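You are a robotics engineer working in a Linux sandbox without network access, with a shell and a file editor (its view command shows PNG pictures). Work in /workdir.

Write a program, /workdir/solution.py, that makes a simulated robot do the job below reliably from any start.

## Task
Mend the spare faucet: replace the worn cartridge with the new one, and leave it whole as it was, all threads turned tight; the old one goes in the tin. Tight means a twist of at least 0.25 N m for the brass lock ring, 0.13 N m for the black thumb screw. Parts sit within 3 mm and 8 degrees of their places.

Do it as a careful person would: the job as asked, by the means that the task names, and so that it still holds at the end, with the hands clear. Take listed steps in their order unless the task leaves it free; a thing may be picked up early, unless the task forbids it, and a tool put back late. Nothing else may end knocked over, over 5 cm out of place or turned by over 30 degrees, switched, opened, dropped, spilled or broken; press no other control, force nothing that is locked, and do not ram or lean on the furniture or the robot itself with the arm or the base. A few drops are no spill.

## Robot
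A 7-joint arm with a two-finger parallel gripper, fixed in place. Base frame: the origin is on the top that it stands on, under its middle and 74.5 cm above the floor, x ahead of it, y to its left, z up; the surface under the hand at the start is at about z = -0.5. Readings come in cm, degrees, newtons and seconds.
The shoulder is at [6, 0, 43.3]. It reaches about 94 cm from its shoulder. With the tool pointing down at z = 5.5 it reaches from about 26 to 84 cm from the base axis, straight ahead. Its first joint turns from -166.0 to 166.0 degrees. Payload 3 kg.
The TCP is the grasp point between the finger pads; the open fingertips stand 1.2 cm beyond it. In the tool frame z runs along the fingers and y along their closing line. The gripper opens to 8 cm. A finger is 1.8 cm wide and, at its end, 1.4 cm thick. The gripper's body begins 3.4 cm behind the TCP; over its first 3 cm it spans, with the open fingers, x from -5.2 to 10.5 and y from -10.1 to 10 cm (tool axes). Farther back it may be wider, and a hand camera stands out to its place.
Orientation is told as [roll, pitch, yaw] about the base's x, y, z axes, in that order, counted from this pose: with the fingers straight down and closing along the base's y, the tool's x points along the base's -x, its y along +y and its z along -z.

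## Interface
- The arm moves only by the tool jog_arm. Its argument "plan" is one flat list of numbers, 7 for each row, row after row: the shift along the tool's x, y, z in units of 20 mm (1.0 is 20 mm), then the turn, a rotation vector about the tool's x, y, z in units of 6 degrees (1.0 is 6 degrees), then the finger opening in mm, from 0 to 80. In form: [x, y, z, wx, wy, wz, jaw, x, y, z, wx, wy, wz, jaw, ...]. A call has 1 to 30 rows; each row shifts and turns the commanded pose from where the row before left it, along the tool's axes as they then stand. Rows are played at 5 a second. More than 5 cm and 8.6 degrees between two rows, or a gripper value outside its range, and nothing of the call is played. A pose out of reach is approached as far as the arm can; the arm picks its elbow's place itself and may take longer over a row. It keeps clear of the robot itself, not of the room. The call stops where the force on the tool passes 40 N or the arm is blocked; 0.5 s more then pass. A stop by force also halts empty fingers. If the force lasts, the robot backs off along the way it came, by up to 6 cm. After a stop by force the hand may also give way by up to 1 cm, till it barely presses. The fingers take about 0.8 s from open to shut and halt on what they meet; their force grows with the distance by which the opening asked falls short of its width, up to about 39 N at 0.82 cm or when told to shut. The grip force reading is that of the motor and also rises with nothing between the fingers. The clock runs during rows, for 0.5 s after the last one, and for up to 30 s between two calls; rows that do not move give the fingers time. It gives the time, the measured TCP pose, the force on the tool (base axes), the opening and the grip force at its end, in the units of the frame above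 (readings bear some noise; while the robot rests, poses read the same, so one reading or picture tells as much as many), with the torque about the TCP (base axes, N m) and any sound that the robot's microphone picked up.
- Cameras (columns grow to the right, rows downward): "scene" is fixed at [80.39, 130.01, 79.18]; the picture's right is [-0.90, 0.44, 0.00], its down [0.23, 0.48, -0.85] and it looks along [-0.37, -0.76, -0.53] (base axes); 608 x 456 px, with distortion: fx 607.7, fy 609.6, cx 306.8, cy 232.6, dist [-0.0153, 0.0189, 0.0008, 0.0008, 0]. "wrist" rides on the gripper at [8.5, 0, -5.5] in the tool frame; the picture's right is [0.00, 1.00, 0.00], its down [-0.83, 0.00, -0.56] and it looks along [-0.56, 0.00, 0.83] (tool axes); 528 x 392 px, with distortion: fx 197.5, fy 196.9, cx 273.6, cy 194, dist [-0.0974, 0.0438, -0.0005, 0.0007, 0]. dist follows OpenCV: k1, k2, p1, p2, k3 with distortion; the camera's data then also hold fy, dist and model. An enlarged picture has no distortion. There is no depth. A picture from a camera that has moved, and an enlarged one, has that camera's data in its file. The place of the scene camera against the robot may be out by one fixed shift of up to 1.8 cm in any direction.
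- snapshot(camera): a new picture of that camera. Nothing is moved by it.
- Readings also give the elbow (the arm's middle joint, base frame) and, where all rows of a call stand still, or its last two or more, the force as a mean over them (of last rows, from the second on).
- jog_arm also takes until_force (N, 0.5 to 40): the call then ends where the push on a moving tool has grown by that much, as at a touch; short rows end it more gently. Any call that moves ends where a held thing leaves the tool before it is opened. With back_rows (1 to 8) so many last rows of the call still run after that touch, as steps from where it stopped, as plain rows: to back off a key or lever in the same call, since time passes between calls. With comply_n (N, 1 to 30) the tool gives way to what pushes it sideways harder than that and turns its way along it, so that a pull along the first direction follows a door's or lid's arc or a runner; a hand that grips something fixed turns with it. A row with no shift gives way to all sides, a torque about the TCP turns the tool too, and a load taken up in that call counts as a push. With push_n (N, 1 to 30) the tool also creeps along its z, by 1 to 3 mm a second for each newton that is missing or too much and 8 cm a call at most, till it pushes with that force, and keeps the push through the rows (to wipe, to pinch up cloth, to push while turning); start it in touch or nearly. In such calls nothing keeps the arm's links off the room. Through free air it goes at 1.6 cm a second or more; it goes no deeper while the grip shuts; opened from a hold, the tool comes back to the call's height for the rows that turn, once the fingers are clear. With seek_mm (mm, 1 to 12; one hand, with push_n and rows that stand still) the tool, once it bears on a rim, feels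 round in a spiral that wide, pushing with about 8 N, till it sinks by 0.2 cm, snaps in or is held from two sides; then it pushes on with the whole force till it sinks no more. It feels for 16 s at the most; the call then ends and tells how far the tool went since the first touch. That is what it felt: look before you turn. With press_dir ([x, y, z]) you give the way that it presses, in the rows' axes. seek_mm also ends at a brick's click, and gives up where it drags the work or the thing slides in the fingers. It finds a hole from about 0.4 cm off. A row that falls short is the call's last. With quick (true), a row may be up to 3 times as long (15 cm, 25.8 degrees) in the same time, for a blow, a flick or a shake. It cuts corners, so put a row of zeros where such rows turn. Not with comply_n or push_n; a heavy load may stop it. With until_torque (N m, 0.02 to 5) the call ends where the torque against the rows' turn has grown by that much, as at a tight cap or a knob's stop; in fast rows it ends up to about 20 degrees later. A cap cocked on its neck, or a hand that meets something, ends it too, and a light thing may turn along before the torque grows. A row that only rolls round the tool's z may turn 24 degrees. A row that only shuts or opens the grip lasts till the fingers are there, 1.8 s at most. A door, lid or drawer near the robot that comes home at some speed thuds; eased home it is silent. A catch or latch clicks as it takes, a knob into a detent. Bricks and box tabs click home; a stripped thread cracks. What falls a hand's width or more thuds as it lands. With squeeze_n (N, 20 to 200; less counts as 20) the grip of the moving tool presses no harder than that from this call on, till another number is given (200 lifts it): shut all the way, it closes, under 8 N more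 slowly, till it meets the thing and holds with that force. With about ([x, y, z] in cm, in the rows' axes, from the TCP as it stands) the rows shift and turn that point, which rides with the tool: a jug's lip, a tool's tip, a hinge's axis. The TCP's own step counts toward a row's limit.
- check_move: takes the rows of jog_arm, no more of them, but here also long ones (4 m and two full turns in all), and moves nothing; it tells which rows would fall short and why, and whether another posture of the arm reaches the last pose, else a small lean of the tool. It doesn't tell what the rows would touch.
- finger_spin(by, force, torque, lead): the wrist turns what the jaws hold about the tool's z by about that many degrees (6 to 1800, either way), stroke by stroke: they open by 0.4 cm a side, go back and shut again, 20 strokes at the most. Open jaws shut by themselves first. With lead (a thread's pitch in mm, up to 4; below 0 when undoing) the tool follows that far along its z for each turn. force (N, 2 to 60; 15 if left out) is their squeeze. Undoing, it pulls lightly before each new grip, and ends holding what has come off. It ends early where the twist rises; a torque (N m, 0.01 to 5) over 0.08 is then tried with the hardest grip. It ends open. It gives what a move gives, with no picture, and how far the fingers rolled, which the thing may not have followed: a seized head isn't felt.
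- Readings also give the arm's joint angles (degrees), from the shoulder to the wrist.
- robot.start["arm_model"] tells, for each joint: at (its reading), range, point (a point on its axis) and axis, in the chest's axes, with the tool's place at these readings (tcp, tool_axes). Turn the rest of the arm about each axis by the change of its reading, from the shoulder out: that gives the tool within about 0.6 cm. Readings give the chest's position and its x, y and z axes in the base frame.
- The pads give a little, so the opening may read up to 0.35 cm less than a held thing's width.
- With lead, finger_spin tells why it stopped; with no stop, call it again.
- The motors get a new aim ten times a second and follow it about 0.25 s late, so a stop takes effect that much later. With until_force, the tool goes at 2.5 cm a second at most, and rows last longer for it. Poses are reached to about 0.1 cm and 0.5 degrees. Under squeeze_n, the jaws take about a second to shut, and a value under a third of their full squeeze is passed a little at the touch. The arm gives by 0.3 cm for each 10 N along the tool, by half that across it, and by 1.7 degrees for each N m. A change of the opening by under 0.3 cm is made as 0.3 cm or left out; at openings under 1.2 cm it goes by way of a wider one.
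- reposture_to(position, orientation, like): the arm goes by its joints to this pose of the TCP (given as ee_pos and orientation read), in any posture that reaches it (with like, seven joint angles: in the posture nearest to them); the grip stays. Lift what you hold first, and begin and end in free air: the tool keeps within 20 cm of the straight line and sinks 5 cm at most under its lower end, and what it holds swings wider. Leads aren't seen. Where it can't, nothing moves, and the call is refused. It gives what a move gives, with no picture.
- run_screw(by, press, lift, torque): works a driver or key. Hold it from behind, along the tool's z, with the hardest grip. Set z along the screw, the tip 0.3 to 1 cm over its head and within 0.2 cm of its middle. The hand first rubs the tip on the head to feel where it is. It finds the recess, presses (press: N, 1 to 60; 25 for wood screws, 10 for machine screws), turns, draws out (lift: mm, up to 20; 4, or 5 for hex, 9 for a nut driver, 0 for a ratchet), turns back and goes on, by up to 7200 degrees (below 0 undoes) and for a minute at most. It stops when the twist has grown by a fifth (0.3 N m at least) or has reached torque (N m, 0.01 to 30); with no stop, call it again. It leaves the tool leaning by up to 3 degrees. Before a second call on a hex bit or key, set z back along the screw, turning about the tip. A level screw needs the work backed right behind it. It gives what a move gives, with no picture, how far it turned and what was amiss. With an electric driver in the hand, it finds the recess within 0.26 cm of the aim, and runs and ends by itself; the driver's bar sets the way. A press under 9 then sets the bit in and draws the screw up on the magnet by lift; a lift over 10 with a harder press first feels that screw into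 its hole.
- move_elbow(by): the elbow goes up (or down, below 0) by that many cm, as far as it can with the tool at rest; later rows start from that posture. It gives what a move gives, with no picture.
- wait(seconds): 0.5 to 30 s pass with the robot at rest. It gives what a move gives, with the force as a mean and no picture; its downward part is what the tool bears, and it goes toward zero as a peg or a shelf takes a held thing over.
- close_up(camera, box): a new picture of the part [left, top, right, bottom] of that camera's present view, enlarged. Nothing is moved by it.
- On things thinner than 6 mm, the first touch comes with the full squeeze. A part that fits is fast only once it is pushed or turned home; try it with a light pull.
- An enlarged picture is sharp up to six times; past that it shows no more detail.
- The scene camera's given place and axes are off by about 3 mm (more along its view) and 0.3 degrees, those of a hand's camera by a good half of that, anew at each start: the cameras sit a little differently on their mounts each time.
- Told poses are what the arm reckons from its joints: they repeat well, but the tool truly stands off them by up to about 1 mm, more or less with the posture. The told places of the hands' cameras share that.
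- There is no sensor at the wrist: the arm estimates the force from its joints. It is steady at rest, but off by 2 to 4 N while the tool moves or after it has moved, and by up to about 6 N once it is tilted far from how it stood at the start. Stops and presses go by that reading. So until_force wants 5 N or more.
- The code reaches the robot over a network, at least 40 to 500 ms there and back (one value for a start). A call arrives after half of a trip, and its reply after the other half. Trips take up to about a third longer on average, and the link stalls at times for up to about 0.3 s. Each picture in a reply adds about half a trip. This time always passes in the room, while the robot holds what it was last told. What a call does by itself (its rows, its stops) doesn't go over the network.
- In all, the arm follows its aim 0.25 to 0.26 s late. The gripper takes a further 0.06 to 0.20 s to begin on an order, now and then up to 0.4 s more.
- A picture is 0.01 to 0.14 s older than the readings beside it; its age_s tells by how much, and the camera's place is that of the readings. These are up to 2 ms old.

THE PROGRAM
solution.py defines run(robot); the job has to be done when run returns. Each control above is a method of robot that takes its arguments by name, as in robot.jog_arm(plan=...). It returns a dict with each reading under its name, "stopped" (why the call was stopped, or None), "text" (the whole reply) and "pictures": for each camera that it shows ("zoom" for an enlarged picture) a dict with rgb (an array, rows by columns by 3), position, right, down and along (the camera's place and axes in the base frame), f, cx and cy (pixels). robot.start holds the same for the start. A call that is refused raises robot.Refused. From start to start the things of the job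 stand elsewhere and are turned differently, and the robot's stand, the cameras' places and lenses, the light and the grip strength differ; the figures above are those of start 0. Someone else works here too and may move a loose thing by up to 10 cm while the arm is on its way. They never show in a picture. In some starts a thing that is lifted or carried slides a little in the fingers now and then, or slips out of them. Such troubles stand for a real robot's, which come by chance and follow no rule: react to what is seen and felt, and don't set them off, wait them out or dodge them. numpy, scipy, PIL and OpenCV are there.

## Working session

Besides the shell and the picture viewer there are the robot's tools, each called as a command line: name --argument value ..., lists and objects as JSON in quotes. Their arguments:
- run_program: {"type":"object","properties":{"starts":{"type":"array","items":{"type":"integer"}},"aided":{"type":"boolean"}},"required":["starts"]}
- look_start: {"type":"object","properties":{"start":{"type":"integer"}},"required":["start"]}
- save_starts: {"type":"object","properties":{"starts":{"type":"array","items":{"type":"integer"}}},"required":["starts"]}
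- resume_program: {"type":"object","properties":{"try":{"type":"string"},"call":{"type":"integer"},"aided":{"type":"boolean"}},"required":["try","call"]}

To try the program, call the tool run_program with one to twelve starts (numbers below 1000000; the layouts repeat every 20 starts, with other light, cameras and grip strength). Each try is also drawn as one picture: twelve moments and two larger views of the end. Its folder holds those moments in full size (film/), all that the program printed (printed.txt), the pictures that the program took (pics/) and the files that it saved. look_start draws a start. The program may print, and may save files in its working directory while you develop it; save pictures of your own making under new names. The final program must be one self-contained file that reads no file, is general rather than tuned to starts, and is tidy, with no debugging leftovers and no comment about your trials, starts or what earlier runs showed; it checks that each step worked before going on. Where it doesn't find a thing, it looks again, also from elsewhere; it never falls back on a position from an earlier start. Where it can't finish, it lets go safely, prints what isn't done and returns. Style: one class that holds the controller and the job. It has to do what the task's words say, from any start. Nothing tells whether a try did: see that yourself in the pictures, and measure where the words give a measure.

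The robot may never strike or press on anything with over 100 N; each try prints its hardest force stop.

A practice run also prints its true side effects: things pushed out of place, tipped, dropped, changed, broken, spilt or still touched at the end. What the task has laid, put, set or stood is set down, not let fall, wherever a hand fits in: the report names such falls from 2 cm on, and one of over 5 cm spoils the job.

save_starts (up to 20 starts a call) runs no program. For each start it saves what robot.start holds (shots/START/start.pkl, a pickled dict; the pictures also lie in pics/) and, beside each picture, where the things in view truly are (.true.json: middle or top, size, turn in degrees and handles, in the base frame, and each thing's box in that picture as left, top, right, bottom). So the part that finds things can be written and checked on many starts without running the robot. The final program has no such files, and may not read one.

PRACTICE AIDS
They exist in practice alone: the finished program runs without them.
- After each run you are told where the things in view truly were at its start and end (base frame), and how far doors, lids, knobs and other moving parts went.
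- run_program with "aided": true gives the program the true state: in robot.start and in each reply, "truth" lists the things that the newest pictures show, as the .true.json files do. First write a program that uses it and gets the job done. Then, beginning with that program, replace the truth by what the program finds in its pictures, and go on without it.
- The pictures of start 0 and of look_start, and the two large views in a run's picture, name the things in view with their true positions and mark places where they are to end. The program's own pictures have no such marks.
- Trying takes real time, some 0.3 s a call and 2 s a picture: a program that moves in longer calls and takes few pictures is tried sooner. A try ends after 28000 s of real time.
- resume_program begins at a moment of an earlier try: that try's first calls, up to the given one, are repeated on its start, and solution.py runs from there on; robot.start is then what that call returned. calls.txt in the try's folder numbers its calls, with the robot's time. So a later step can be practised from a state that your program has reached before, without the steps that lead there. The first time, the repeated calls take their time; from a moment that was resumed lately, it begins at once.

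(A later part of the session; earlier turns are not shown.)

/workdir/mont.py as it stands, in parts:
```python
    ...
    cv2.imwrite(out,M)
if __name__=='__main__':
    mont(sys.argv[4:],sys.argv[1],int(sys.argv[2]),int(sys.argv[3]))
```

```bash
cd /workdir && ls . dev runs && cat dev/v1.py
```

```text
.:
dev
m1.png
m2.png
mont.py
pics
runs
shots
solution.py
start0

dev:
base.py
bev.py
e1.py
e2.py
lay.py
v1.py

runs:
002_start1
003_start1
004_start1
005_start1
006_start1
007_start1
008_start1
009_start1
010_start1
011_start1
012_start1
013_start1
014_start1
015_start1
016_start1
017_start0
import numpy as np, cv2, pickle
from scipy.spatial.transform import Rotation as Rot

UP = np.array([0.0, 0.0, 1.0])
def shift(x=0.0, y=0.0, z=0.0):
    T = np.eye(4); T[:3, 3] = x, y, z; return T
def turn(x=0.0, y=0.0, z=0.0):
    T = np.eye(4); T[:3, :3] = Rot.from_rotvec([x, y, z], degrees=True).as_matrix(); return T
inv = np.linalg.inv
FINGERS_DOWN = turn(y=180)
def apply(T, P): return P @ np.swapaxes(T[..., :3, :3], -1, -2) + T[..., None, :3, 3]
def wrap(a, period=360.0): return (a + period / 2) % period - period / 2
def heading(T): return np.degrees(np.arctan2(T[1, 0] - T[0, 1], T[0, 0] + T[1, 1]))
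def rotvec(T): return Rot.from_matrix(T[:3, :3]).as_rotvec(degrees=True)
def rod(z0, z1, r0, r1=None, bore=0.0): return ('rod', np.array([z0, z1, r0, r1 or r0, bore]))
def box(x0, x1, y0, y1, z0, z1): return ('box', np.array([x0, x1, y0, y1, z0, z1], float))
CART = [rod(0.25, 4.1, 1.65), rod(4.1, 5.35, 1.15), box(-.48, .48, -.48, .48, 5.35, 7.1)]
SHAPES = {
    'body': [box(-5.3, 5.4, -5.8, 5.8, 0, 0.8), rod(0.8, 8.88, 2.6), rod(8.88, 10.0, 1.95), box(2, 11.55, -1.3, 1.3, 4.0, 7.2)],
    'worn': CART, 'new': CART,
    'ring': [rod(0, 1.72, 2.25, bore=1.25)],
    'dome': [rod(0, 1.8, 2.6), rod(1.8, 2.8, 2.6, 1.6)],
    'lever': [rod(0, 2.0, 1.83), box(1.5, 8.35, -1, 1, 1.3, 2.7)],
    'screw': [rod(0, 1.3, 0.2), rod(1.3, 2.4, 1.03)],
    'tin': [box(-4.8, 4.8, -6, 6, 0, 2.8)],
}
SEAT = {'worn': 6.2, 'new': 6.2, 'ring': 9.05, 'dome': 8.88, 'lever': 11.85, 'screw': 12.5}
TIPS = {'worn': 5.5, 'new': 5.5, 'ring': 0.33, 'dome': 0.5, 'lever': 0.45, 'screw': 1.5}
STAND = [box(-21, 14.7, -14.7, 21.2, -2, 10.2), box(-10, 15, -10, 10, 10, 52)]
SHOULDER = np.array([6.0, 0.0, 43.3])

def distance(shape, P):
    best = np.full(P.shape[:-1], np.inf)
    for kind, d in shape:
        if kind == 'box':
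            gaps = np.maximum(d[0::2] - P, P - d[1::2])
        else:
            rho, z = np.hypot(P[..., 0], P[..., 1]), P[..., 2]
            side = rho - np.interp(z, d[:2], d[2:4])
            if d[4]: side = np.maximum(side, d[4] - rho)
            gaps = np.stack([side, np.maximum(d[0] - z, z - d[1])], -1)
        best = np.minimum(best, np.linalg.norm(np.maximum(gaps, 0), axis=-1) + np.minimum(gaps.max(-1), 0))
    return best
def skin(shape, step=1.6):
    out = []
    for kind, d in shape:
        if kind == 'box':
            g = np.stack(np.meshgrid(*[np.linspace(a, b, int((b - a) / step) + 2) for a, b in d.reshape(3, 2)]), -1).reshape(-1, 3)
            out.append(g[distance([(kind, d)], g) > -1e-6])
        else:
            a = np.linspace(0, 2 * np.pi, 12, endpoint=False)
            out += [np.c_[r * np.cos(a), r * np.sin(a), z + 0 * a] for z, r in zip(d[:2], d[2:4])]
    return np.vstack(out)
def hand_shape(width):
    w = width / 2
    return [box(-5.2, 4, -10.2, 10.2, -11, -3.4), box(4, 11, -2.8, 2.8, -10, -3.4),
            box(-.9, .9, w, w + 1.4, -1, 1.2), box(-.9, .9, -w - 1.4, -w, -1, 1.2),
            box(-1, 1, w + .6, w + 3, -3.4, -1), box(-1, 1, -w - 3, -w - .6, -3.4, -1)]
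def mid_yaw(T): return np.degrees(np.arctan2(T[1, 3], T[0, 3] - SHOULDER[0])) + 45
def wrist_turn(T): return wrap(heading(T @ FINGERS_DOWN) - mid_yaw(T))
def between(A, B, step, angle):
    ya, yb = (mid_yaw(T) + wrist_turn(T) for T in (A, B))
    la, lb = turn(z=-ya) @ A, turn(z=-yb) @ B
    lean = rotvec(inv(la) @ lb); way = B[:3, 3] - A[:3, 3]
    n = max(1, int(np.ceil(max(np.linalg.norm(way) / step, (np.linalg.norm(lean) + abs(yb - ya)) / angle))))
    out = []
    for f in np.arange(1, n + 1) / n:
        T = turn(z=ya + f * (yb - ya)) @ la @ turn(*(f * lean)); T[:3, 3] = A[:3, 3] + f * way; out.append(T)
    return out
def stretch(T):
    flange = T[:3, 3] - 20.7 * T[:3, 2] - SHOULDER
    along = flange @ T[:3, 2]
    return np.hypot(np.linalg.norm(flange - along * T[:3, 2]) - 8.8, along)
class Trouble(Exception): pass

class Job:
    def __init__(self, robot):
        self.robot = robot; self.T = {}; self.pics = []; self.cams = {}
        self.held = None; self.at = {}
        self.read(robot.start); self.aim = self.tool.copy(); self.jaw = 80.0
        self.cams = dict(robot.start['pictures'])
        c = self.cams['wrist']; C = np.eye(4); C[:3] = np.c_[c['right'], c['down'], c['along'], c['position']]
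        self.mount = inv(self.tool) @ C
    def read(self, reply):
        if 'ee_pos' in reply:
            self.state = reply
            self.tool = np.eye(4); self.tool[:3, :3] = Rot.from_euler('xyz', reply['orientation'], degrees=True).as_matrix()
            self.tool = shift(*reply['ee_pos']) @ self.tool @ FINGERS_DOWN
        if reply.get('heard'): self.log('heard', reply['heard'])
        for t in reply.get('truth') or []:
            n = NAMES.get(t['name'])
            if not n: continue
            c = np.array(t.get('centre', t.get('top'))); t['c'] = c; t['rel'] = apply(inv(self.tool), c[None])[0]
            o = self.T.get(n)
            carried = self.held == n or (n == 'screw' and self.held == 'lever')
            if o is not None:
                if carried and np.linalg.norm(o['rel'] - t['rel']) > 0.19: self.log('!! SLID', n, o['rel'].round(2), t['rel'].round(2), o['tilt'], t['tilt'], 'at', c, 'tool', self.tool[:3, 3])
                if not carried and np.linalg.norm(o['c'] - c) > 0.7: self.log('!! MOVED', n, o['c'], c, o['yaw'], t['yaw'], t.get('tilt'), 'tool', self.tool[:3, 3])
            self.T[n] = t
        return reply
    def log(self, *a): print(f"{self.state['clock']:.0f}", *a)
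    def play(self, poses, **options):
        for i in range(0, len(poses), 30):
            chunk = poses[i:i + 30]; plan = []
            for A, B in zip([self.aim] + chunk, chunk):
                D = inv(A) @ B
                plan += [*(D[:3, 3] / 2), *(rotvec(D) / 6), self.jaw]
            reply = self.read(self.robot.jog_arm(plan=[round(float(v), 5) for v in plan], **options))
            short = 'out of reach' in reply['text']
            if reply['stopped'] or short:
                if "row's line" in reply['text']:
                    way = chunk[-1][:3, 3] - self.aim[:3, 3]
                    f = (self.tool[:3, 3] - self.aim[:3, 3]) @ way / max(way @ way, 1e-9)
                    self.aim = shift(*(f * way)) @ self.aim
                else:
                    self.log('!! STOP', reply['stopped'], [v for k, v in reply.items() if k.startswith('out of')])
                    self.aim = self.tool.copy()
                return False
            self.aim = chunk[-1]
        return True
    def go(self, goal, speed=10.0, **options):
        return self.play(between(self.aim, goal, speed / 5, 8.0), **options)
    def rise(self, dz, speed=2.0, force=None):
        return self.go(shift(z=dz) @ self.aim, speed, **({'until_force': force} if force else {}))
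    def fingers(self, width, squeeze=None):
        self.jaw = float(np.clip(width * 10, 0, 80))
        self.play([self.aim], **({'squeeze_n': squeeze} if squeeze else {}))
        return self.state['width']
    def shape(self, name): return [(k, d * self.scale) for k, d in SHAPES[name]]
    def clearance(self, poses, width=None, ignore=()):
        P = skin(hand_shape(self.state['width'] if width is None else width))
        if self.held: P = np.vstack([P, apply(self.in_hand, skin(self.shape(self.held)))])
        P = apply(np.array(poses), P)
        gap = distance(STAND, P)
        B = apply(inv(self.board), P)
        gap = np.minimum(gap, (B[..., 0] + 9.5) * 0.91 + B[..., 2] * 0.41)
        for name, T in self.at.items():
            if name != self.held and name not in ignore:
                gap = np.minimum(gap, distance(self.shape(name), apply(inv(T), P)))
        return gap.min(-1)
    def reachable(self, stops):
        poses = [self.aim]
        for T in stops: poses += between(poses[-1], T, 30, 60)
        plan = []
        for A, B in zip(poses, poses[1:]):
            D = inv(A) @ B; plan += [*(D[:3, 3] / 2), *(rotvec(D) / 6), self.jaw]
        r = self.robot.check_move(plan=[float(v) for v in plan])
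        if 'fall short' in r['text']: self.log('check', r['text'][:200])
        return 'fall short' not in r['text']
    def route(self, goal, then=()):
        ends = self.clearance([self.aim, goal]); tried = 0
        low = max(self.aim[2, 3], goal[2, 3])
        for height in [low, *np.arange(np.ceil(low) + 1, 30, 2.0)]:
            stops = []
            for T in (self.aim, goal):
                T = shift(z=height - T[2, 3]) @ T
                out = T[:2, 3] - SHOULDER[:2]; r = np.linalg.norm(out)
                stops.append(shift(*(out / r * (np.clip(r, np.interp(height, [7, 12, 17], [25, 29, 31]), 78) - r))) @ T)
            stops.append(goal)
            legs = [self.clearance(between(A, B, 1.5, 8)).min() for A, B in zip([self.aim] + stops, stops)]
            if legs[1] < min(2.0, *ends) - 0.2 or legs[0] < min(1.0, ends[0] - 0.2) or legs[2] < min(1.0, ends[1] - 0.2): continue
            if self.reachable(stops + list(then)): return stops
            tried += 1
            if tried > 1: break
    def follow(self, stops):
        poses = [self.aim]
        for T in stops:
            if not np.allclose(T, poses[-1], atol=1e-3): poses += between(poses[-1], T, 2.5, 8.0) + [T]
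        if not self.play(poses[1:]): raise Trouble('stopped on the way')
        D = inv(self.aim) @ self.tool
        self.aim = self.aim @ shift(*(0.2 * D[:3, 3])) @ turn(*(0.2 * rotvec(D)))
    def travel(self, goal):
        stops = self.route(goal)
        if not stops: raise Trouble('no route')
        self.follow(stops)
    # ---- perception stand-ins
    def picture(self, tag, P=None, rad=4.0, camera='wrist'):
        c = self.cams[camera]; H, W = c['rgb'].shape[:2]
        if P is None:
            pic = self.read(self.robot.snapshot(camera=camera))['pictures'][camera]
        else:
            C = self.tool @ self.mount
            if camera == 'scene': C = np.eye(4); C[:3] = np.c_[c['right'], c['down'], c['along'], c['position']]
            q = apply(inv(C), np.array([P]))[0]; x, y = q[:2] / q[2]; r2 = x * x + y * y; g = 1 + c['dist'][0] * r2 + c['dist'][1] * r2 * r2
            u, v = c['f'] * x * g + c['cx'], c['fy'] * y * g + c['cy']; h = rad * c['f'] / q[2]; w = h * W / H
            b = np.clip([u - w, v - h, u + w, v + h], 0, [W, H, W, H])
            if b[2] - b[0] < 10 or b[3] - b[1] < 10: return
            pic = self.read(self.robot.close_up(camera=camera, box=[int(round(a)) for a in b]))['pictures']['zoom']
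        d = dict(pic); d['rgb'] = cv2.imencode('.png', pic['rgb'])[1]
        self.pics.append(dict(tag=tag, pic=d, camera=camera, tool=self.tool.copy(), truth=pickle.loads(pickle.dumps(self.T)), at={k: v.copy() for k, v in self.at.items()}, held=self.held, in_hand=self.held and self.in_hand.copy(), width=self.state['width']))
    def true_pose(self, n):
        t = self.T[n]; T = shift(*t['c'][:2], self.floor) @ turn(z=t['yaw'] - 90)
        return T @ shift({'body': -3.13, 'lever': -3.27}.get(n, 0) * self.scale)
    def seat(self, name): return self.at['body'] @ shift(z=SEAT[name] * self.scale)
    def survey(self):
        self.scale = (self.T['dome']['foot_top_z'][1] - self.T['new']['foot_top_z'][0]) / 11.68
        self.floor = self.T['new']['foot_top_z'][0]
        self.at['body'] = self.true_pose('dome'); self.board = self.at['body'].copy(); self.felt = []
        for n in ('worn', 'ring', 'dome', 'lever', 'screw'): self.at[n] = self.seat(n)
        for n in ('new', 'tin'): self.at[n] = self.true_pose(n)
        B = self.board
        self.follow([B @ shift(6, 0, 33) @ turn(z=-90) @ FINGERS_DOWN]); self.picture('over'); self.picture('over', camera='scene')
        for yaw in (-180, -120, -60, 0, 50):
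            self.travel(B @ shift(z=20) @ turn(z=yaw) @ FINGERS_DOWN); self.picture('body', B[:3, 3] + 5 * UP, 8.5)
        self.picture('top', B[:3, 3] + 13 * UP, 4)
    def check_body(self):
        T = self.true_pose('body')
        if np.linalg.norm(T[:2, 3] - self.at['body'][:2, 3]) > 0.3:
            self.log('!! body moved'); D = T @ inv(self.at['body']); self.felt = []
            for n in self.at:
                if n != 'body' and np.linalg.norm(self.at[n][:2, 3] - self.at['body'][:2, 3]) < 1: self.at[n] = D @ self.at[n]
            self.at['body'] = T
            return True
    def grasp_pose(self, name, yaw, lean=0.0):
        return shift(z=TIPS[name] * self.scale + 0.9 * abs(np.sin(np.radians(lean))) + 1.2 * np.cos(np.radians(lean))) @ turn(z=yaw) @ turn(y=lean) @ FINGERS_DOWN
    def width_of(self, name): return {'screw': 2.05, 'lever': 3.66, 'dome': 5.2, 'ring': 4.5, 'worn': 0.96, 'new': 0.96}[name] * self.scale
    def approach(self, name):
        T = self.at[name]; opening = min(8, self.width_of(name) + 2)
        yaws = {'lever': (0, 180), 'worn': range(0, 360, 90), 'new': range(0, 360, 90)}.get(name, range(0, 360, 20))
        options = [(lean, T @ self.grasp_pose(name, yaw, lean)) for yaw in yaws for lean in (0, 12, -12, 25, -25)]
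        gaps = self.clearance([G for _, G in options], opening, ignore=[n for n in self.at if np.linalg.norm(self.at[n][:2, 3] - T[:2, 3]) < 1])
        cost = [abs(lean) / 5 + (wrist_turn(G) / 70) ** 2 + 3 * max(0, 2 - gap) for (lean, G), gap in zip(options, gaps)]
        self.fingers(opening)
        for i in np.argsort(cost):
            G = options[i][1]
            if gaps[i] < 0.5 or abs(wrist_turn(G)) > 150: continue
            for up in (4.0, 2.5):
                stops = self.route(shift(z=up + (1.5 if name in ('ring', 'dome') else 0)) @ G, [G])
                if stops:
                    self.log('approach', name, 'lean', options[i][0], 'wrist', round(wrist_turn(G)), 'gap', gaps[i].round(1), 'up', up)
                    self.follow(stops); return G
        raise Trouble('cannot reach ' + name)
    def close_on(self, name, G, squeeze=200):
        if not self.go(G, 2.5, until_force=8): raise Trouble('blocked above ' + name)
        w = self.fingers(0, squeeze)
        self.log('grip', name, w, self.state['grip_force'], self.state['contact_force'], 'err', (inv(G) @ self.tool)[:3, 3].round(2))
        if abs(w - self.width_of(name)) > 0.3: raise Trouble('bad grip')
    def take(self, name):
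        for _ in range(3):
            G = self.approach(name); self.picture('before ' + name, self.at[name][:3, 3] + UP * (1.4 if name not in ('new', 'worn') else 4.5), 4.0 if name != 'lever' else 6)
            if self.at[name][2, 3] > self.floor + 3:
                if not self.check_body(): break
            else:
                T = self.true_pose(name)
                if self.T[name]['tilt'] > 5: raise Trouble('tilted')
                if np.linalg.norm(T[:2, 3] - self.at[name][:2, 3]) < 0.25: break
                self.at[name] = T
        self.close_on(name, G)
        self.hold(name)
    def hold(self, name):
        self.held = name; self.in_hand = inv(self.tool) @ self.at[name]; self.in_hand[1, 3] = 0
        self.picture('gripped ' + name, self.at[name][:3, 3] + UP * (1.4 if name not in ('new', 'worn') else 4.5), 4)
    def pull_off(self, name):
        if name == 'lever':
            self.at.pop('screw')
            ok = self.rise(0.8, 0.5, 14); self.log('lever lift', ok, self.state['contact_force'])
            if not ok: raise Trouble('lever stuck')
        top = self.floor + (10.0 if name == 'worn' else 13.3) * self.scale + 1.2
        if name == 'worn':
            self.rise(1.5, 1.5, 35); self.log('worn pull', self.state['contact_force'], self.T['body']['foot_top_z'])
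        if not self.rise(top - (self.aim @ self.in_hand)[2, 3], 1.5, 35): raise Trouble('stuck ' + name)
    def set_down(self, name, spots, floor):
        options = [S @ inv(self.in_hand) for S in spots]
        keep = [i for i, G in enumerate(options) if abs(wrist_turn(G)) < 100 and 33 < np.linalg.norm(G[:2, 3] - SHOULDER[:2]) < (77.5 if name == 'worn' else 68)]
        spots = [spots[i] for i in keep]; options = [options[i] for i in keep]
        gaps = self.clearance(options, min(8, self.width_of(name) + 2), ignore=['tin'] if name == 'worn' else [])
        home = self.at['tin' if name == 'worn' else 'body']
        cost = [(wrist_turn(G) / 90) ** 2 + 2 * max(0, 4 - gap) + np.linalg.norm(S[:2, 3] - home[:2, 3]) / (1 if name == 'worn' else 6) for S, G, gap in zip(spots, options, gaps)]
        for i in np.argsort(cost)[:8]:
            stops = self.route(shift(z=3.5 if name == 'worn' else 1.5) @ options[i], [shift(z=-0.5) @ options[i]])
            if stops: break
        else: raise Trouble('nowhere to put ' + name)
        self.log('park', name, (inv(self.board) @ spots[i])[:2, 3].round(1), 'gap', gaps[i].round(1), 'wrist', round(wrist_turn(options[i])))
        self.follow(stops)
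        self.picture('carried ' + name, (self.tool @ self.in_hand)[:3, 3] + UP * (1.4 if name != 'worn' else 2), 4 if name != 'worn' else 8)
        if name == 'worn' and np.linalg.norm(self.true_pose('tin')[:2, 3] - self.at['tin'][:2, 3]) > 0.5:
            self.at['tin'] = self.true_pose('tin'); return self.bin()
        self.go(shift(z=0.6) @ options[i], 2.5, until_force=6)
        if self.rise(-1.5, 0.8, 6): raise Trouble('no floor')
        self.at[name] = self.tool @ self.in_hand; self.held = None
        self.log('set down', name, (self.at[name][2, 3] - self.floor).round(2))
        self.fingers(self.width_of(name) + 2); self.rise(5, 8)
        self.picture('placed ' + name, self.at[name][:3, 3] + UP * 1.4, 6 if name in ('lever', 'worn') else 4)
    def park(self, name):
        spots = [self.board @ shift(x, y) @ turn(z=a) for x in np.arange(-4, 15.1, 2.7) for y in np.arange(-24, 24.1, 3) for a in range(0, 360, 30) if abs(y) > 8]
        if name == 'lever': spots = [S for S in spots if -6 < (inv(self.board) @ S @ shift(8))[0, 3] < 17]
        self.set_down(name, spots, self.floor)
    def bin(self):
        self.set_down('worn', [self.at['tin'] @ shift(x, y, 0.4) @ turn(z=a) for x in (-1, 0, 1) for y in (-2.3, -1, 0, 1, 2.3) for a in range(0, 360, 30)], self.floor)
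    def axis_pose(self, z, wrist):
        T = shift(*self.at['body'][:2, 3], z)
        return T @ turn(z=mid_yaw(T) + wrist) @ FINGERS_DOWN
    def feel(self):
        n = self.tool[:2, 1]; self.felt.append((n, n @ self.tool[:2, 3]))
        A = np.array([f[0] for f in self.felt]); b = np.array([f[1] for f in self.felt]); c = self.at['body'][:2, 3]
        d = np.linalg.solve(A.T @ A + 0.5 * np.eye(2), A.T @ (b - A @ c))
        for k in self.at:
            if k != 'body' and np.linalg.norm(self.at[k][:2, 3] - c) < 1: self.at[k] = shift(*d) @ self.at[k]
        self.at['body'] = shift(*d) @ self.at['body']
        return round(float(b[-1] - A[-1] @ c), 2)
    def roll(self, angle, rate=15, **options):
        n = int(np.ceil(abs(angle) / rate))
        return self.play([self.aim @ turn(z=angle * (i + 1) / n) for i in range(n)], **options)
    def undo(self, name, pitch):
        z = (self.seat(name) @ self.grasp_pose(name, 0))[2, 3] + 0.05
        self.fingers(self.width_of(name) + 1.6)
        for _ in range(3):
            self.travel(self.axis_pose(z + 5, -110)); self.picture('before undo ' + name, self.seat(name)[:3, 3] + UP, 4)
            if not self.check_body(): break
        for k in range(14):
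            self.close_on(name, self.axis_pose(z, -110), 200 if k == 0 else 20); e0 = self.feel()
            if k == 0: self.roll(-30, 5); self.roll(-60); self.feel(); self.roll(-130)
            else: self.roll(-220)
            e1 = self.feel(); z0 = self.tool[2, 3]; F = self.state['contact_force']
            z += pitch * 220 / 360
            off = self.rise(0.6, 0.5, 7)
            self.log('stroke', k, e0, e1, F, 'rose', round(self.tool[2, 3] - z0, 2), off, self.T[name]['foot_top_z'], self.T[name]['yaw'], self.state['joint angles'])
            if off: break
            self.fingers(self.width_of(name) + 1.6); self.roll(220, 22)
        else: raise Trouble('does not come off')
        self.at[name] = self.seat(name) @ shift(z=self.tool[2, 3] - (self.seat(name) @ self.grasp_pose(name, 0))[2, 3])
        if name == 'screw':
            self.rise(-0.5, 1); self.fingers(self.width_of(name) + 1.6); self.rise(3, 8)
        else: self.hold(name)
    def fit(self, name):
        self.take(name); self.rise(1.5, 4)
        top = self.floor + (10.0 if name == 'new' else 13.3) * self.scale + 1.0
        for _ in range(3):
            S = self.seat(name)
            options = [S @ turn(z=a) @ inv(self.in_hand) for a in {'lever': [0], 'new': range(0, 360, 90)}.get(name, range(0, 360, 10))]
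            G = min(options, key=lambda G: abs(wrist_turn(G) + 20))
            self.travel(shift(z=top - S[2, 3]) @ G)
            self.picture('above ' + name, S[:3, 3] * [1, 1, 0] + UP * (top + 0.5), 5.5)
            if not self.check_body(): break
        self.go(shift(z=top - S[2, 3] - 0.3) @ G)
        self.go(shift(z=-0.6) @ G, 1.0, until_force=6)
        h = lambda: round(float(self.tool[2, 3] - G[2, 3]), 2)
        self.log('touch', name, h(), 'err', (inv(G) @ self.tool)[:2, 3].round(2), self.T[name]['foot_top_z'], self.T[name]['tilt'])
        if name in ('new', 'dome'):
            self.go(shift(z=-1.0) @ G, 0.8, until_force=28)
            self.log('pushed', name, h(), self.state['contact_force'], self.T[name]['foot_top_z'], 'want', S[2, 3].round(2))
        elif h() > 0.8: raise Trouble('not on')
        self.at[name] = S; self.held = None
        self.go(shift(z=self.tool[2, 3] - self.aim[2, 3]) @ self.aim)
        self.fingers(self.width_of(name) + 1.6); self.rise(5.5, 8)
        self.picture('fitted ' + name, S[:3, 3] + UP * (1.4 if name != 'new' else 5), 4)
    def tighten(self, name, pitch, turns):
        z = (self.seat(name) @ self.grasp_pose(name, 0))[2, 3]; lift = turns * pitch
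        self.fingers(self.width_of(name) + 1.6); self.go(self.axis_pose(self.aim[2, 3], 110))
        for k in range(11):
            self.close_on(name, self.axis_pose(z + lift, 110), 20); self.feel()
            self.rise(-0.15); self.roll(200); lift = max(0, lift - pitch * 215 / 360)
            self.fingers(0, 200); M = []
            for i in range(8):
                self.roll(2); M.append(self.state['moment'][2])
                if np.mean(M[-2:]) > 0.6: break
            self.log('tighten', k, M, round(np.mean(M), 2), self.T[name]['foot_top_z'], self.T[name]['yaw'], self.T['body']['yaw'])
            done = np.mean(M) > 0.2 if name == 'screw' else np.mean(M[-2:]) > 0.6
            if done and name == 'screw': self.roll(25, 5)
            self.fingers(self.width_of(name) + 1.6)
            if done: break
            self.go(self.axis_pose(z + lift + 0.1, wrist_turn(self.aim))); self.roll(wrist_turn(self.aim) - 110, 22)
        self.rise(5, 8); self.picture('tight ' + name, self.seat(name)[:3, 3] + UP, 4)
    def run(self):
        self.survey()
        self.undo('screw', 0.07)
        for n in ('lever', 'dome'): self.take(n); self.pull_off(n); self.park(n)
        self.undo('ring', 0.15); self.pull_off('ring'); self.park('ring')
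        self.take('worn'); self.pull_off('worn'); self.bin()
        self.travel(self.board @ shift(6, 0, 28) @ turn(z=-90) @ FINGERS_DOWN); self.picture('over2'); self.picture('over2', camera='scene')
        self.fit('new'); self.fit('ring'); self.tighten('ring', 0.15, 3.2); self.fit('dome'); self.fit('lever'); self.tighten('screw', 0.07, 4.3)
        self.log('DONE')
NAMES = {'new cartridge': 'new', 'worn cartridge': 'worn', 'tap lever': 'lever', 'chrome dome': 'dome', 'black thumb screw': 'screw', 'brass lock ring': 'ring', 'spare faucet': 'body', 'scrap': 'tin', 'tap parts board': 'board', 'tap leaflet': 'leaflet', 'tin': 'tinbox'}
def run(robot):
    j = Job(robot)
    try: j.run()
    except Trouble as e: j.log('TROUBLE', e); j.picture('trouble'); j.picture('trouble', camera='scene')
    finally: pickle.dump(j.pics, open('pics.pkl', 'wb'))
    print('\n' * 3 + ' ' * 2500)
```

```bash
cd /workdir && ls runs/017_start0 && cat runs/017_start0/printed.txt | head -300
```

```text
calls.txt
film
film.png
pics
pics.pkl
printed.txt
solution.py
32 grip screw 2.01 39.0 [-0.7, -1.1, 0.5] err [-0.02 -0.03 -0.01]
39 stroke 0 -0.03 0.02 [-0.1, -2.6, 3.1] rose 0.0 False [13.2, 15.7] 81.0 [-6.1, 25.5, 42.0, 142.4, -44.7, 24.4, -123.1]
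46 grip screw 2.06 19.3 [0.0, 1.0, -0.9] err [ 0.02  0.   -0.01]
50 stroke 1 0.0 0.0 [2.5, -1.4, 0.5] rose 0.0 False [13.3, 15.7] -59.0 [-6.3, 25.6, 42.3, 142.4, -44.7, 24.6, -123.5]
56 grip screw 2.06 18.3 [0.2, 1.2, 1.5] err [-0.   -0.02  0.01]
62 stroke 2 -0.02 0.01 [-1.7, -1.8, 1.2] rose 0.0 False [13.3, 15.8] 161.0 [-6.5, 25.5, 42.5, 142.5, -44.6, 24.6, -123.3]
68 grip screw 2.06 18.0 [0.9, 1.1, 0.3] err [-0.01  0.01 -0.01]
73 stroke 3 0.01 0.01 [0.6, 0.2, 0.3] rose 0.0 False [13.4, 15.8] 21.0 [-6.6, 25.4, 42.6, 142.6, -44.4, 24.6, -123.4]
79 grip screw 2.06 18.5 [-0.1, 1.4, 1.0] err [ 0.07 -0.01 -0.01]
84 stroke 4 -0.01 -0.03 [-0.6, -2.4, 3.6] rose 0.0 False [13.4, 15.9] -119.0 [-6.7, 25.4, 42.7, 142.5, -44.5, 24.6, -123.6]
90 grip screw 2.06 18.3 [1.7, 1.2, 0.3] err [ 0.01 -0.    0.02]
95 stroke 5 0.0 0.01 [2.1, -1.4, 0.3] rose 0.0 False [13.5, 15.9] 100.0 [-6.9, 25.5, 43.0, 142.4, -44.4, 25.0, -123.8]
101 grip screw 2.06 18.6 [-0.5, 0.1, 0.8] err [-0.01  0.01 -0.04]
106 stroke 6 0.01 0.01 [-1.5, -1.9, 2.0] rose 0.0 False [13.5, 16.0] -39.0 [-7.1, 25.3, 43.2, 142.6, -43.9, 24.8, -124.2]
112 grip screw 2.04 17.7 [0.5, 1.2, 1.0] err [ 0.08 -0.03 -0.06]
118 stroke 7 -0.03 0.01 [1.6, 2.2, 0.2] rose 0.59 True [14.2, 16.6] -179.0 [-7.8, 24.0, 44.2, 143.2, -42.9, 24.9, -124.5]
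122 approach lever lean 0 wrist 44 gap 5.6 up 4.0
129 grip lever 3.69 38.7 [-1.0, 0.4, 1.2] err [-0.04 -0.02  0.  ]
131 !! SLID screw [-0.02 -0.01 -0.67] [-0.01 -0.04 -0.32] 0 3 at [39.1 31.  15.2] tool [39.08 30.96 14.88]
131 lever lift True [-0.6, 0.2, -1.4]
134 park lever [14.9 12. ] gap 3.3 wrist -70
142 set down lever 0.06
146 approach dome lean 0 wrist 4 gap 5.1 up 4.0
155 grip dome 5.2 38.8 [-0.1, 1.3, 0.6] err [-0.02  0.02 -0.02]
160 heard pop
160 park dome [14.9 -9. ] gap 1.7 wrist -71
168 set down dome -0.0
180 grip ring 4.56 38.6 [-0.6, 1.8, 0.1] err [ 0.06 -0.03 -0.02]
187 stroke 0 -0.03 -0.0 [2.1, -2.5, 3.2] rose 0.0 False [9.8, 11.5] 81.0 [-6.7, 36.5, 40.1, 137.9, -62.8, 25.6, -110.7]
194 grip ring 4.54 19.2 [-0.5, 0.9, 0.4] err [ 0.03 -0.    0.03]
198 stroke 1 -0.0 -0.02 [1.3, 0.7, -1.6] rose 0.0 False [9.8, 11.6] -60.0 [-6.4, 36.2, 39.8, 137.9, -62.2, 25.5, -111.3]
204 grip ring 4.58 19.1 [0.8, 0.8, 0.3] err [ 0.08 -0.    0.  ]
210 stroke 2 -0.0 0.0 [-0.8, -0.5, 5.0] rose 0.0 False [9.9, 11.7] 161.0 [-6.3, 35.9, 39.7, 138.1, -61.7, 25.3, -111.5]
216 grip ring 4.6 19.0 [-1.7, 0.1, 0.1] err [ 0.1  -0.01 -0.02]
221 stroke 3 -0.01 0.0 [0.7, -0.5, 3.9] rose 0.0 False [10.0, 11.8] 21.0 [-6.2, 35.7, 39.7, 138.1, -61.1, 25.3, -112.1]
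227 grip ring 4.6 18.7 [0.6, 0.9, -0.5] err [0.05 0.01 0.02]
232 stroke 4 0.01 0.0 [1.6, 0.0, 1.0] rose 0.0 False [10.1, 11.9] -119.0 [-5.9, 35.4, 39.5, 138.3, -61.2, 25.0, -112.2]
238 grip ring 4.56 19.7 [-0.6, 1.3, -0.2] err [0.01 0.01 0.01]
244 stroke 5 0.01 -0.04 [0.3, 1.4, 0.9] rose 0.63 True [10.7, 12.5] 100.0 [-6.8, 34.3, 40.6, 138.9, -59.6, 25.3, -113.0]
247 park ring [4.1 9. ] gap 0.6 wrist -46
257 set down ring 0.05
262 approach worn lean 0 wrist 44 gap 5.4 up 4.0
270 grip worn 0.95 38.9 [-1.7, 0.4, -0.2] err [-0.08  0.01  0.01]
271 worn pull [-3.6, -1.6, -15.1] [0.3, 10.8]
274 park worn [  9.  -20.6] gap 7.8 wrist 7
282 set down worn 0.41
291 approach new lean 0 wrist -139 gap 1.9 up 4.0
300 grip new 0.95 39.3 [0.0, 1.5, 2.2] err [ 0.06 -0.06 -0.04]
309 touch new 3.26 err [-0.02 -0.02] [10.0, 17.3] 0
316 pushed new 0.02 [1.3, -2.0, 1.1] [6.8, 14.0] want 6.72
321 approach ring lean -12 wrist -53 gap 1.9 up 4.0
328 grip ring 4.58 38.9 [-1.1, 1.4, 0.9] err [0.02 0.08 0.02]
340 touch ring 0.5 err [-0.09 -0.05] [10.1, 11.9] 0
353 grip ring 4.56 18.6 [-0.7, -2.4, 2.3] err [ 0.02  0.06 -0.06]
364 tighten 0 [-0.03, 0.0, -0.04, -0.04, -0.06, -0.05, -0.03, 0.02] -0.03 [10.0, 11.8] 128.0 -138.0
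372 grip ring 4.6 18.7 [1.2, -5.2, 0.2] err [-0.01  0.05 -0.03]
384 tighten 1 [-0.02, 0.01, 0.01, 0.04, 0.0, -0.01, 0.03, 0.04] 0.01 [10.0, 11.7] -88.0 -138.0
391 grip ring 4.58 19.1 [2.5, -4.3, 1.2] err [-0.04  0.05 -0.05]
403 tighten 2 [-0.12, -0.12, -0.1, -0.14, -0.12, -0.13, -0.03, -0.05] -0.1 [9.9, 11.6] 59.0 -138.0
410 grip ring 4.59 19.3 [0.5, -4.0, -0.1] err [ 0.01  0.03 -0.01]
422 tighten 3 [-0.04, -0.08, -0.1, 0.0, -0.02, 0.0, -0.06, -0.04] -0.04 [9.8, 11.5] -158.0 -138.0
429 grip ring 4.59 19.3 [1.1, 0.3, -0.8] err [-0.03  0.01 -0.04]
441 tighten 4 [0.02, 0.06, -0.02, 0.0, 0.09, 0.01, 0.04, -0.02] 0.02 [9.7, 11.5] -12.0 -139.0
448 grip ring 4.56 18.6 [-0.2, 0.0, 1.0] err [-0.    0.01 -0.01]
455 tighten 5 [0.53, 0.74] 0.64 [9.7, 11.4] -106.0 -139.0
459 approach dome lean 0 wrist -71 gap 1.7 up 4.0
468 grip dome 5.2 38.7 [0.9, -0.8, -0.5] err [-0.07 -0.04  0.02]
480 touch dome 1.74 err [-0.09 -0.02] [11.0, 14.4] 4
484 heard snap
484 pushed dome -0.13 [0.7, -1.3, 2.2] [9.5, 12.3] want 9.45
489 approach lever lean 0 wrist -70 gap 3.4 up 4.0
497 grip lever 3.69 39.0 [1.0, 2.1, -0.8] err [-0.11  0.07  0.06]
506 touch lever 1.4 err [-0.05 -0.03] [13.9, 16.7] 0
506 TROUBLE not on



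                                                                                                                                                                                                                                                                                                                                                                                                                                                                                                                                                                                                                                                                                                                                                                                                                                                                                                                                                                                                                                                                                                                                                                                                                                                                                                                                                                                                                                                                                                                                                                                                                                                                                                                                                                                                                                                                                                                                                                                                                                                                                                                                                                                                                                                                                                                                                                                                                                                                                                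                                                                                                    
```

```bash
cd /workdir && cat mont.py && cat > dev/show.py << 'EOF'
import sys, pickle, cv2, numpy as np
def load(run):
    P = pickle.load(open(f'{run}/pics.pkl','rb'))
    for p in P: p['pic']['rgb'] = cv2.imdecode(p['pic']['rgb'], cv2.IMREAD_UNCHANGED)
    return P
def sheet(ims, out, cols=4, w=440, labels=None):
    T=[]
    for i,im in enumerate(ims):
        h=int(w*392/528); t=cv2.resize(im,(w,h),interpolation=cv2.INTER_AREA).copy()
        if labels: cv2.putText(t,str(labels[i]),(4,16),cv2.FONT_HERSHEY_SIMPLEX,0.5,(255,255,0),1,cv2.LINE_AA)
        T.append(t)
    while len(T)%cols: T.append(np.zeros_like(T[0]))
    M=np.vstack([np.hstack(T[i:i+cols]) for i in range(0,len(T),cols)])
    cv2.imwrite(out,M[...,::-1])
if __name__=='__main__':
    P=load(sys.argv[1])
    if len(sys.argv)==2:
        for i,p in enumerate(P): print(i,p['tag'],p['camera'],p['pic']['rgb'].shape, round(p['pic']['f']))
    else:
        idx=eval(sys.argv[2]); sheet([P[i]['pic']['rgb'] for i in idx],'m1.png',int(sys.argv[3]) if len(sys.argv)>3 else 4,int(sys.argv[4]) if len(sys.argv)>4 else 440,[f"{i} {P[i]['tag']}" for i in idx])
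EOF
python3 dev/show.py runs/017_start0 && python3 dev/show.py runs/017_start0 "range(0,16)"
```

```text
import sys,cv2,numpy as np
def mont(files,out,cols,w=None):
    ims=[cv2.imread(f) if isinstance(f,str) else f for f in files]
    if w is None: w=ims[0].shape[1]
    ims=[cv2.resize(i,(w,int(i.shape[0]*w/i.shape[1])),interpolation=cv2.INTER_AREA if i.shape[1]>w else cv2.INTER_CUBIC) for i in ims]
    h=max(i.shape[0] for i in ims)
    rows=(len(ims)+cols-1)//cols
    M=np.zeros((rows*h,cols*w,3),np.uint8)
    for k,i in enumerate(ims):
        r,c=divmod(k,cols); M[r*h:r*h+i.shape[0],c*w:c*w+w]=i
        if isinstance(files[k],str): cv2.putText(M,files[k][-34:],(c*w+3,r*h+12),0,0.4,(0,255,255),1)
    cv2.imwrite(out,M)
if __name__=='__main__':
    mont(sys.argv[4:],sys.argv[1],int(sys.argv[2]),int(sys.argv[3]))
0 over wrist (392, 528, 3) 198
1 over scene (456, 608, 3) 608
2 body wrist (393, 528, 3) 478
3 body wrist (393, 528, 3) 478
4 body wrist (393, 528, 3) 478
5 body wrist (393, 528, 3) 476
6 body wrist (393, 528, 3) 478
7 top wrist (393, 528, 3) 723
8 before undo screw wrist (393, 528, 3) 715
9 before lever wrist (393, 528, 3) 400
10 gripped lever wrist (393, 528, 3) 442
11 carried lever wrist (393, 528, 3) 442
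12 placed lever wrist (393, 528, 3) 427
13 before dome wrist (393, 528, 3) 679
14 gripped dome wrist (393, 528, 3) 443
15 carried dome wrist (393, 528, 3) 443
16 placed dome wrist (393, 528, 3) 657
17 before undo ring wrist (393, 528, 3) 665
18 gripped ring wrist (393, 528, 3) 435
19 carried ring wrist (393, 528, 3) 435
20 placed ring wrist (393, 528, 3) 642
21 before worn wrist (393, 528, 3) 695
22 gripped worn wrist (393, 528, 3) 522
23 carried worn wrist (393, 528, 3) 307
24 placed worn wrist (393, 528, 3) 563
25 over2 wrist (392, 528, 3) 198
26 over2 scene (456, 608, 3) 608
27 before new wrist (393, 528, 3) 702
28 gripped new wrist (393, 528, 3) 529
29 above new wrist (393, 528, 3) 501
30 fitted new wrist (393, 528, 3) 744
31 before ring wrist (393, 528, 3) 640
32 gripped ring wrist (393, 528, 3) 440
33 above ring wrist (393, 528, 3) 341
34 fitted ring wrist (393, 528, 3) 658
35 tight ring wrist (393, 528, 3) 663
36 before dome wrist (393, 528, 3) 675
37 gripped dome wrist (393, 528, 3) 442
38 above dome wrist (393, 528, 3) 349
39 fitted dome wrist (393, 528, 3) 669
40 before lever wrist (393, 528, 3) 396
41 gripped lever wrist (393, 528, 3) 438
42 above lever wrist (393, 528, 3) 343
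43 trouble wrist (392, 528, 3) 198
44 trouble scene (456, 608, 3) 608
```

View /workdir/m1.png

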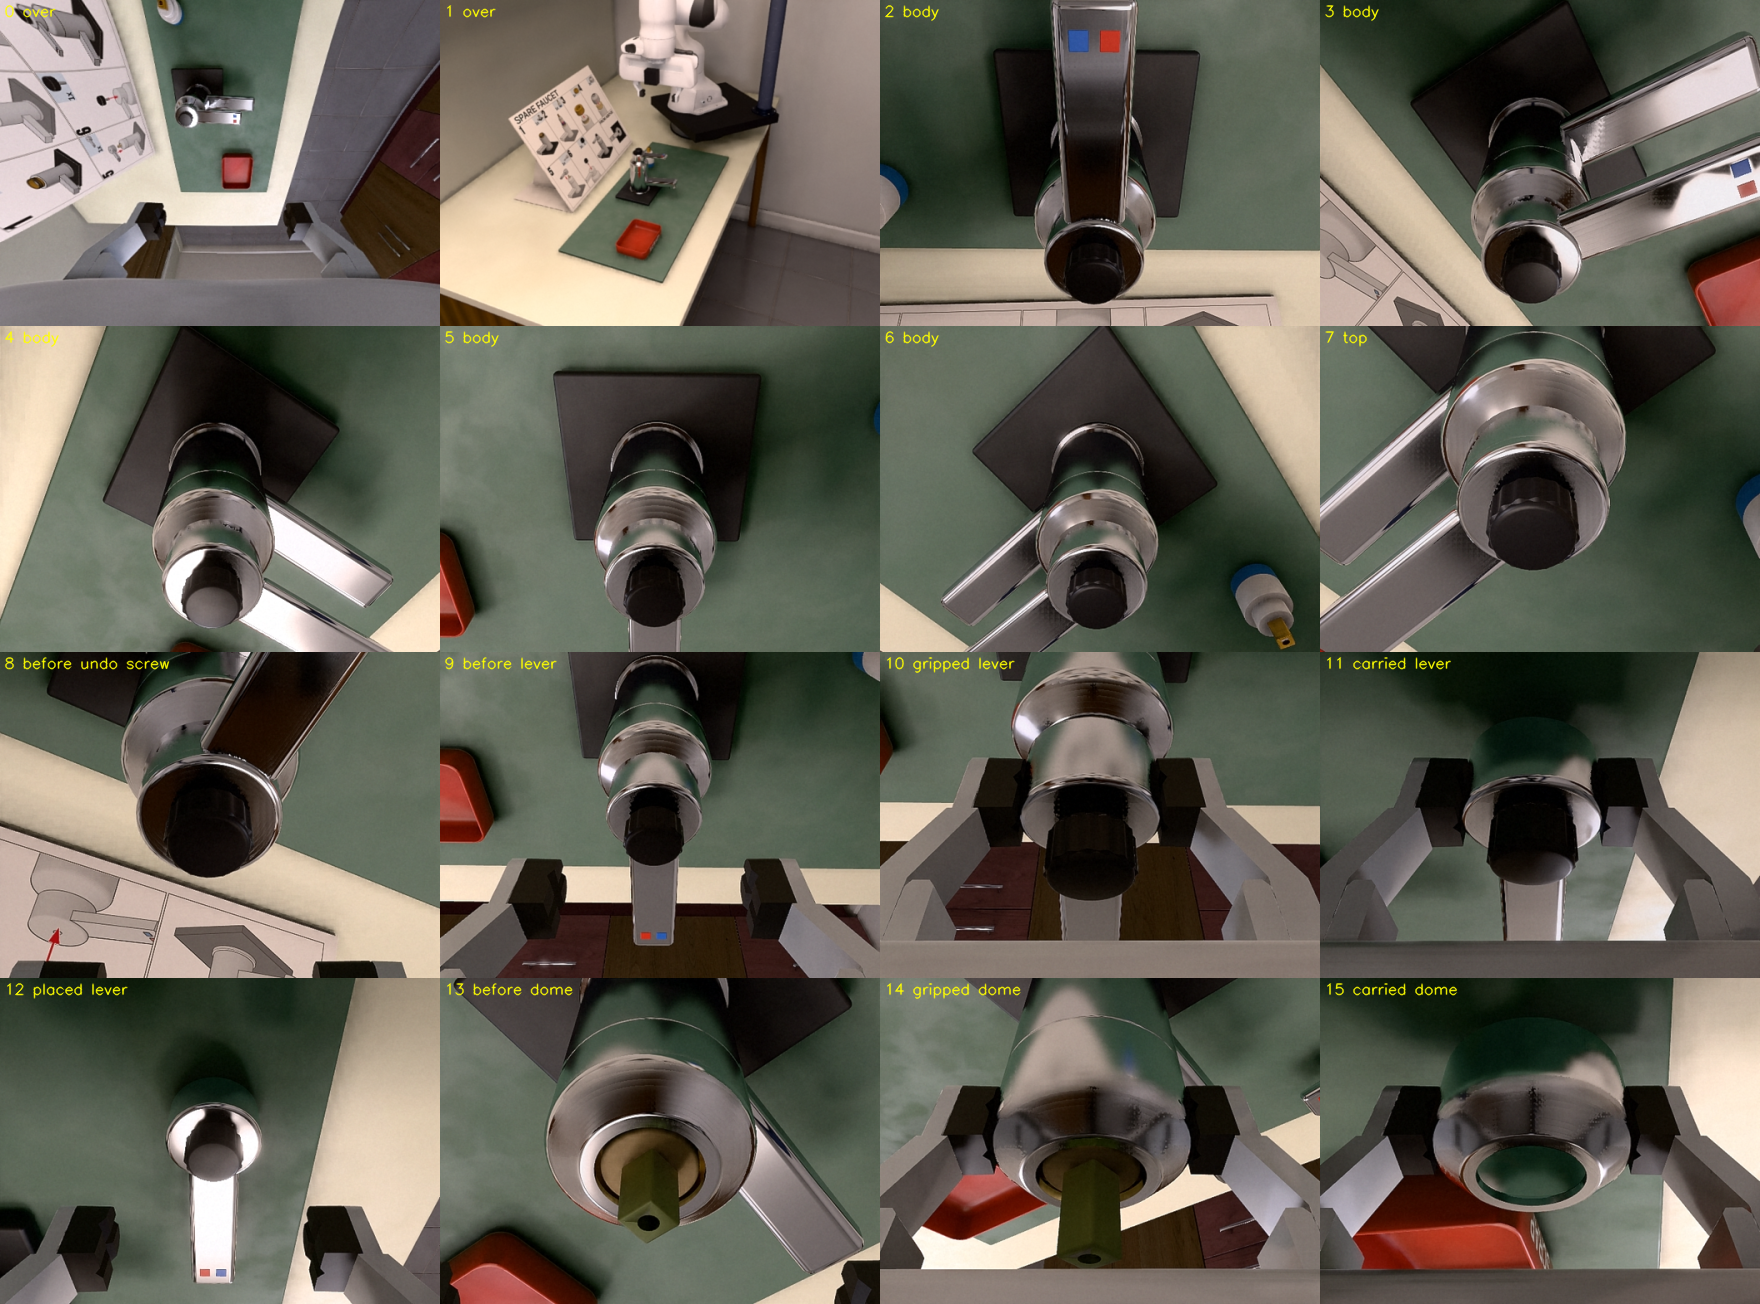

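```bash
cd /workdir && python3 dev/show.py runs/017_start0 "[16,17,18,19,20,21,22,23,24,25,27,28,29,30,33,34,35,38,42,43]" 4 440
```

```text
(no output)
```

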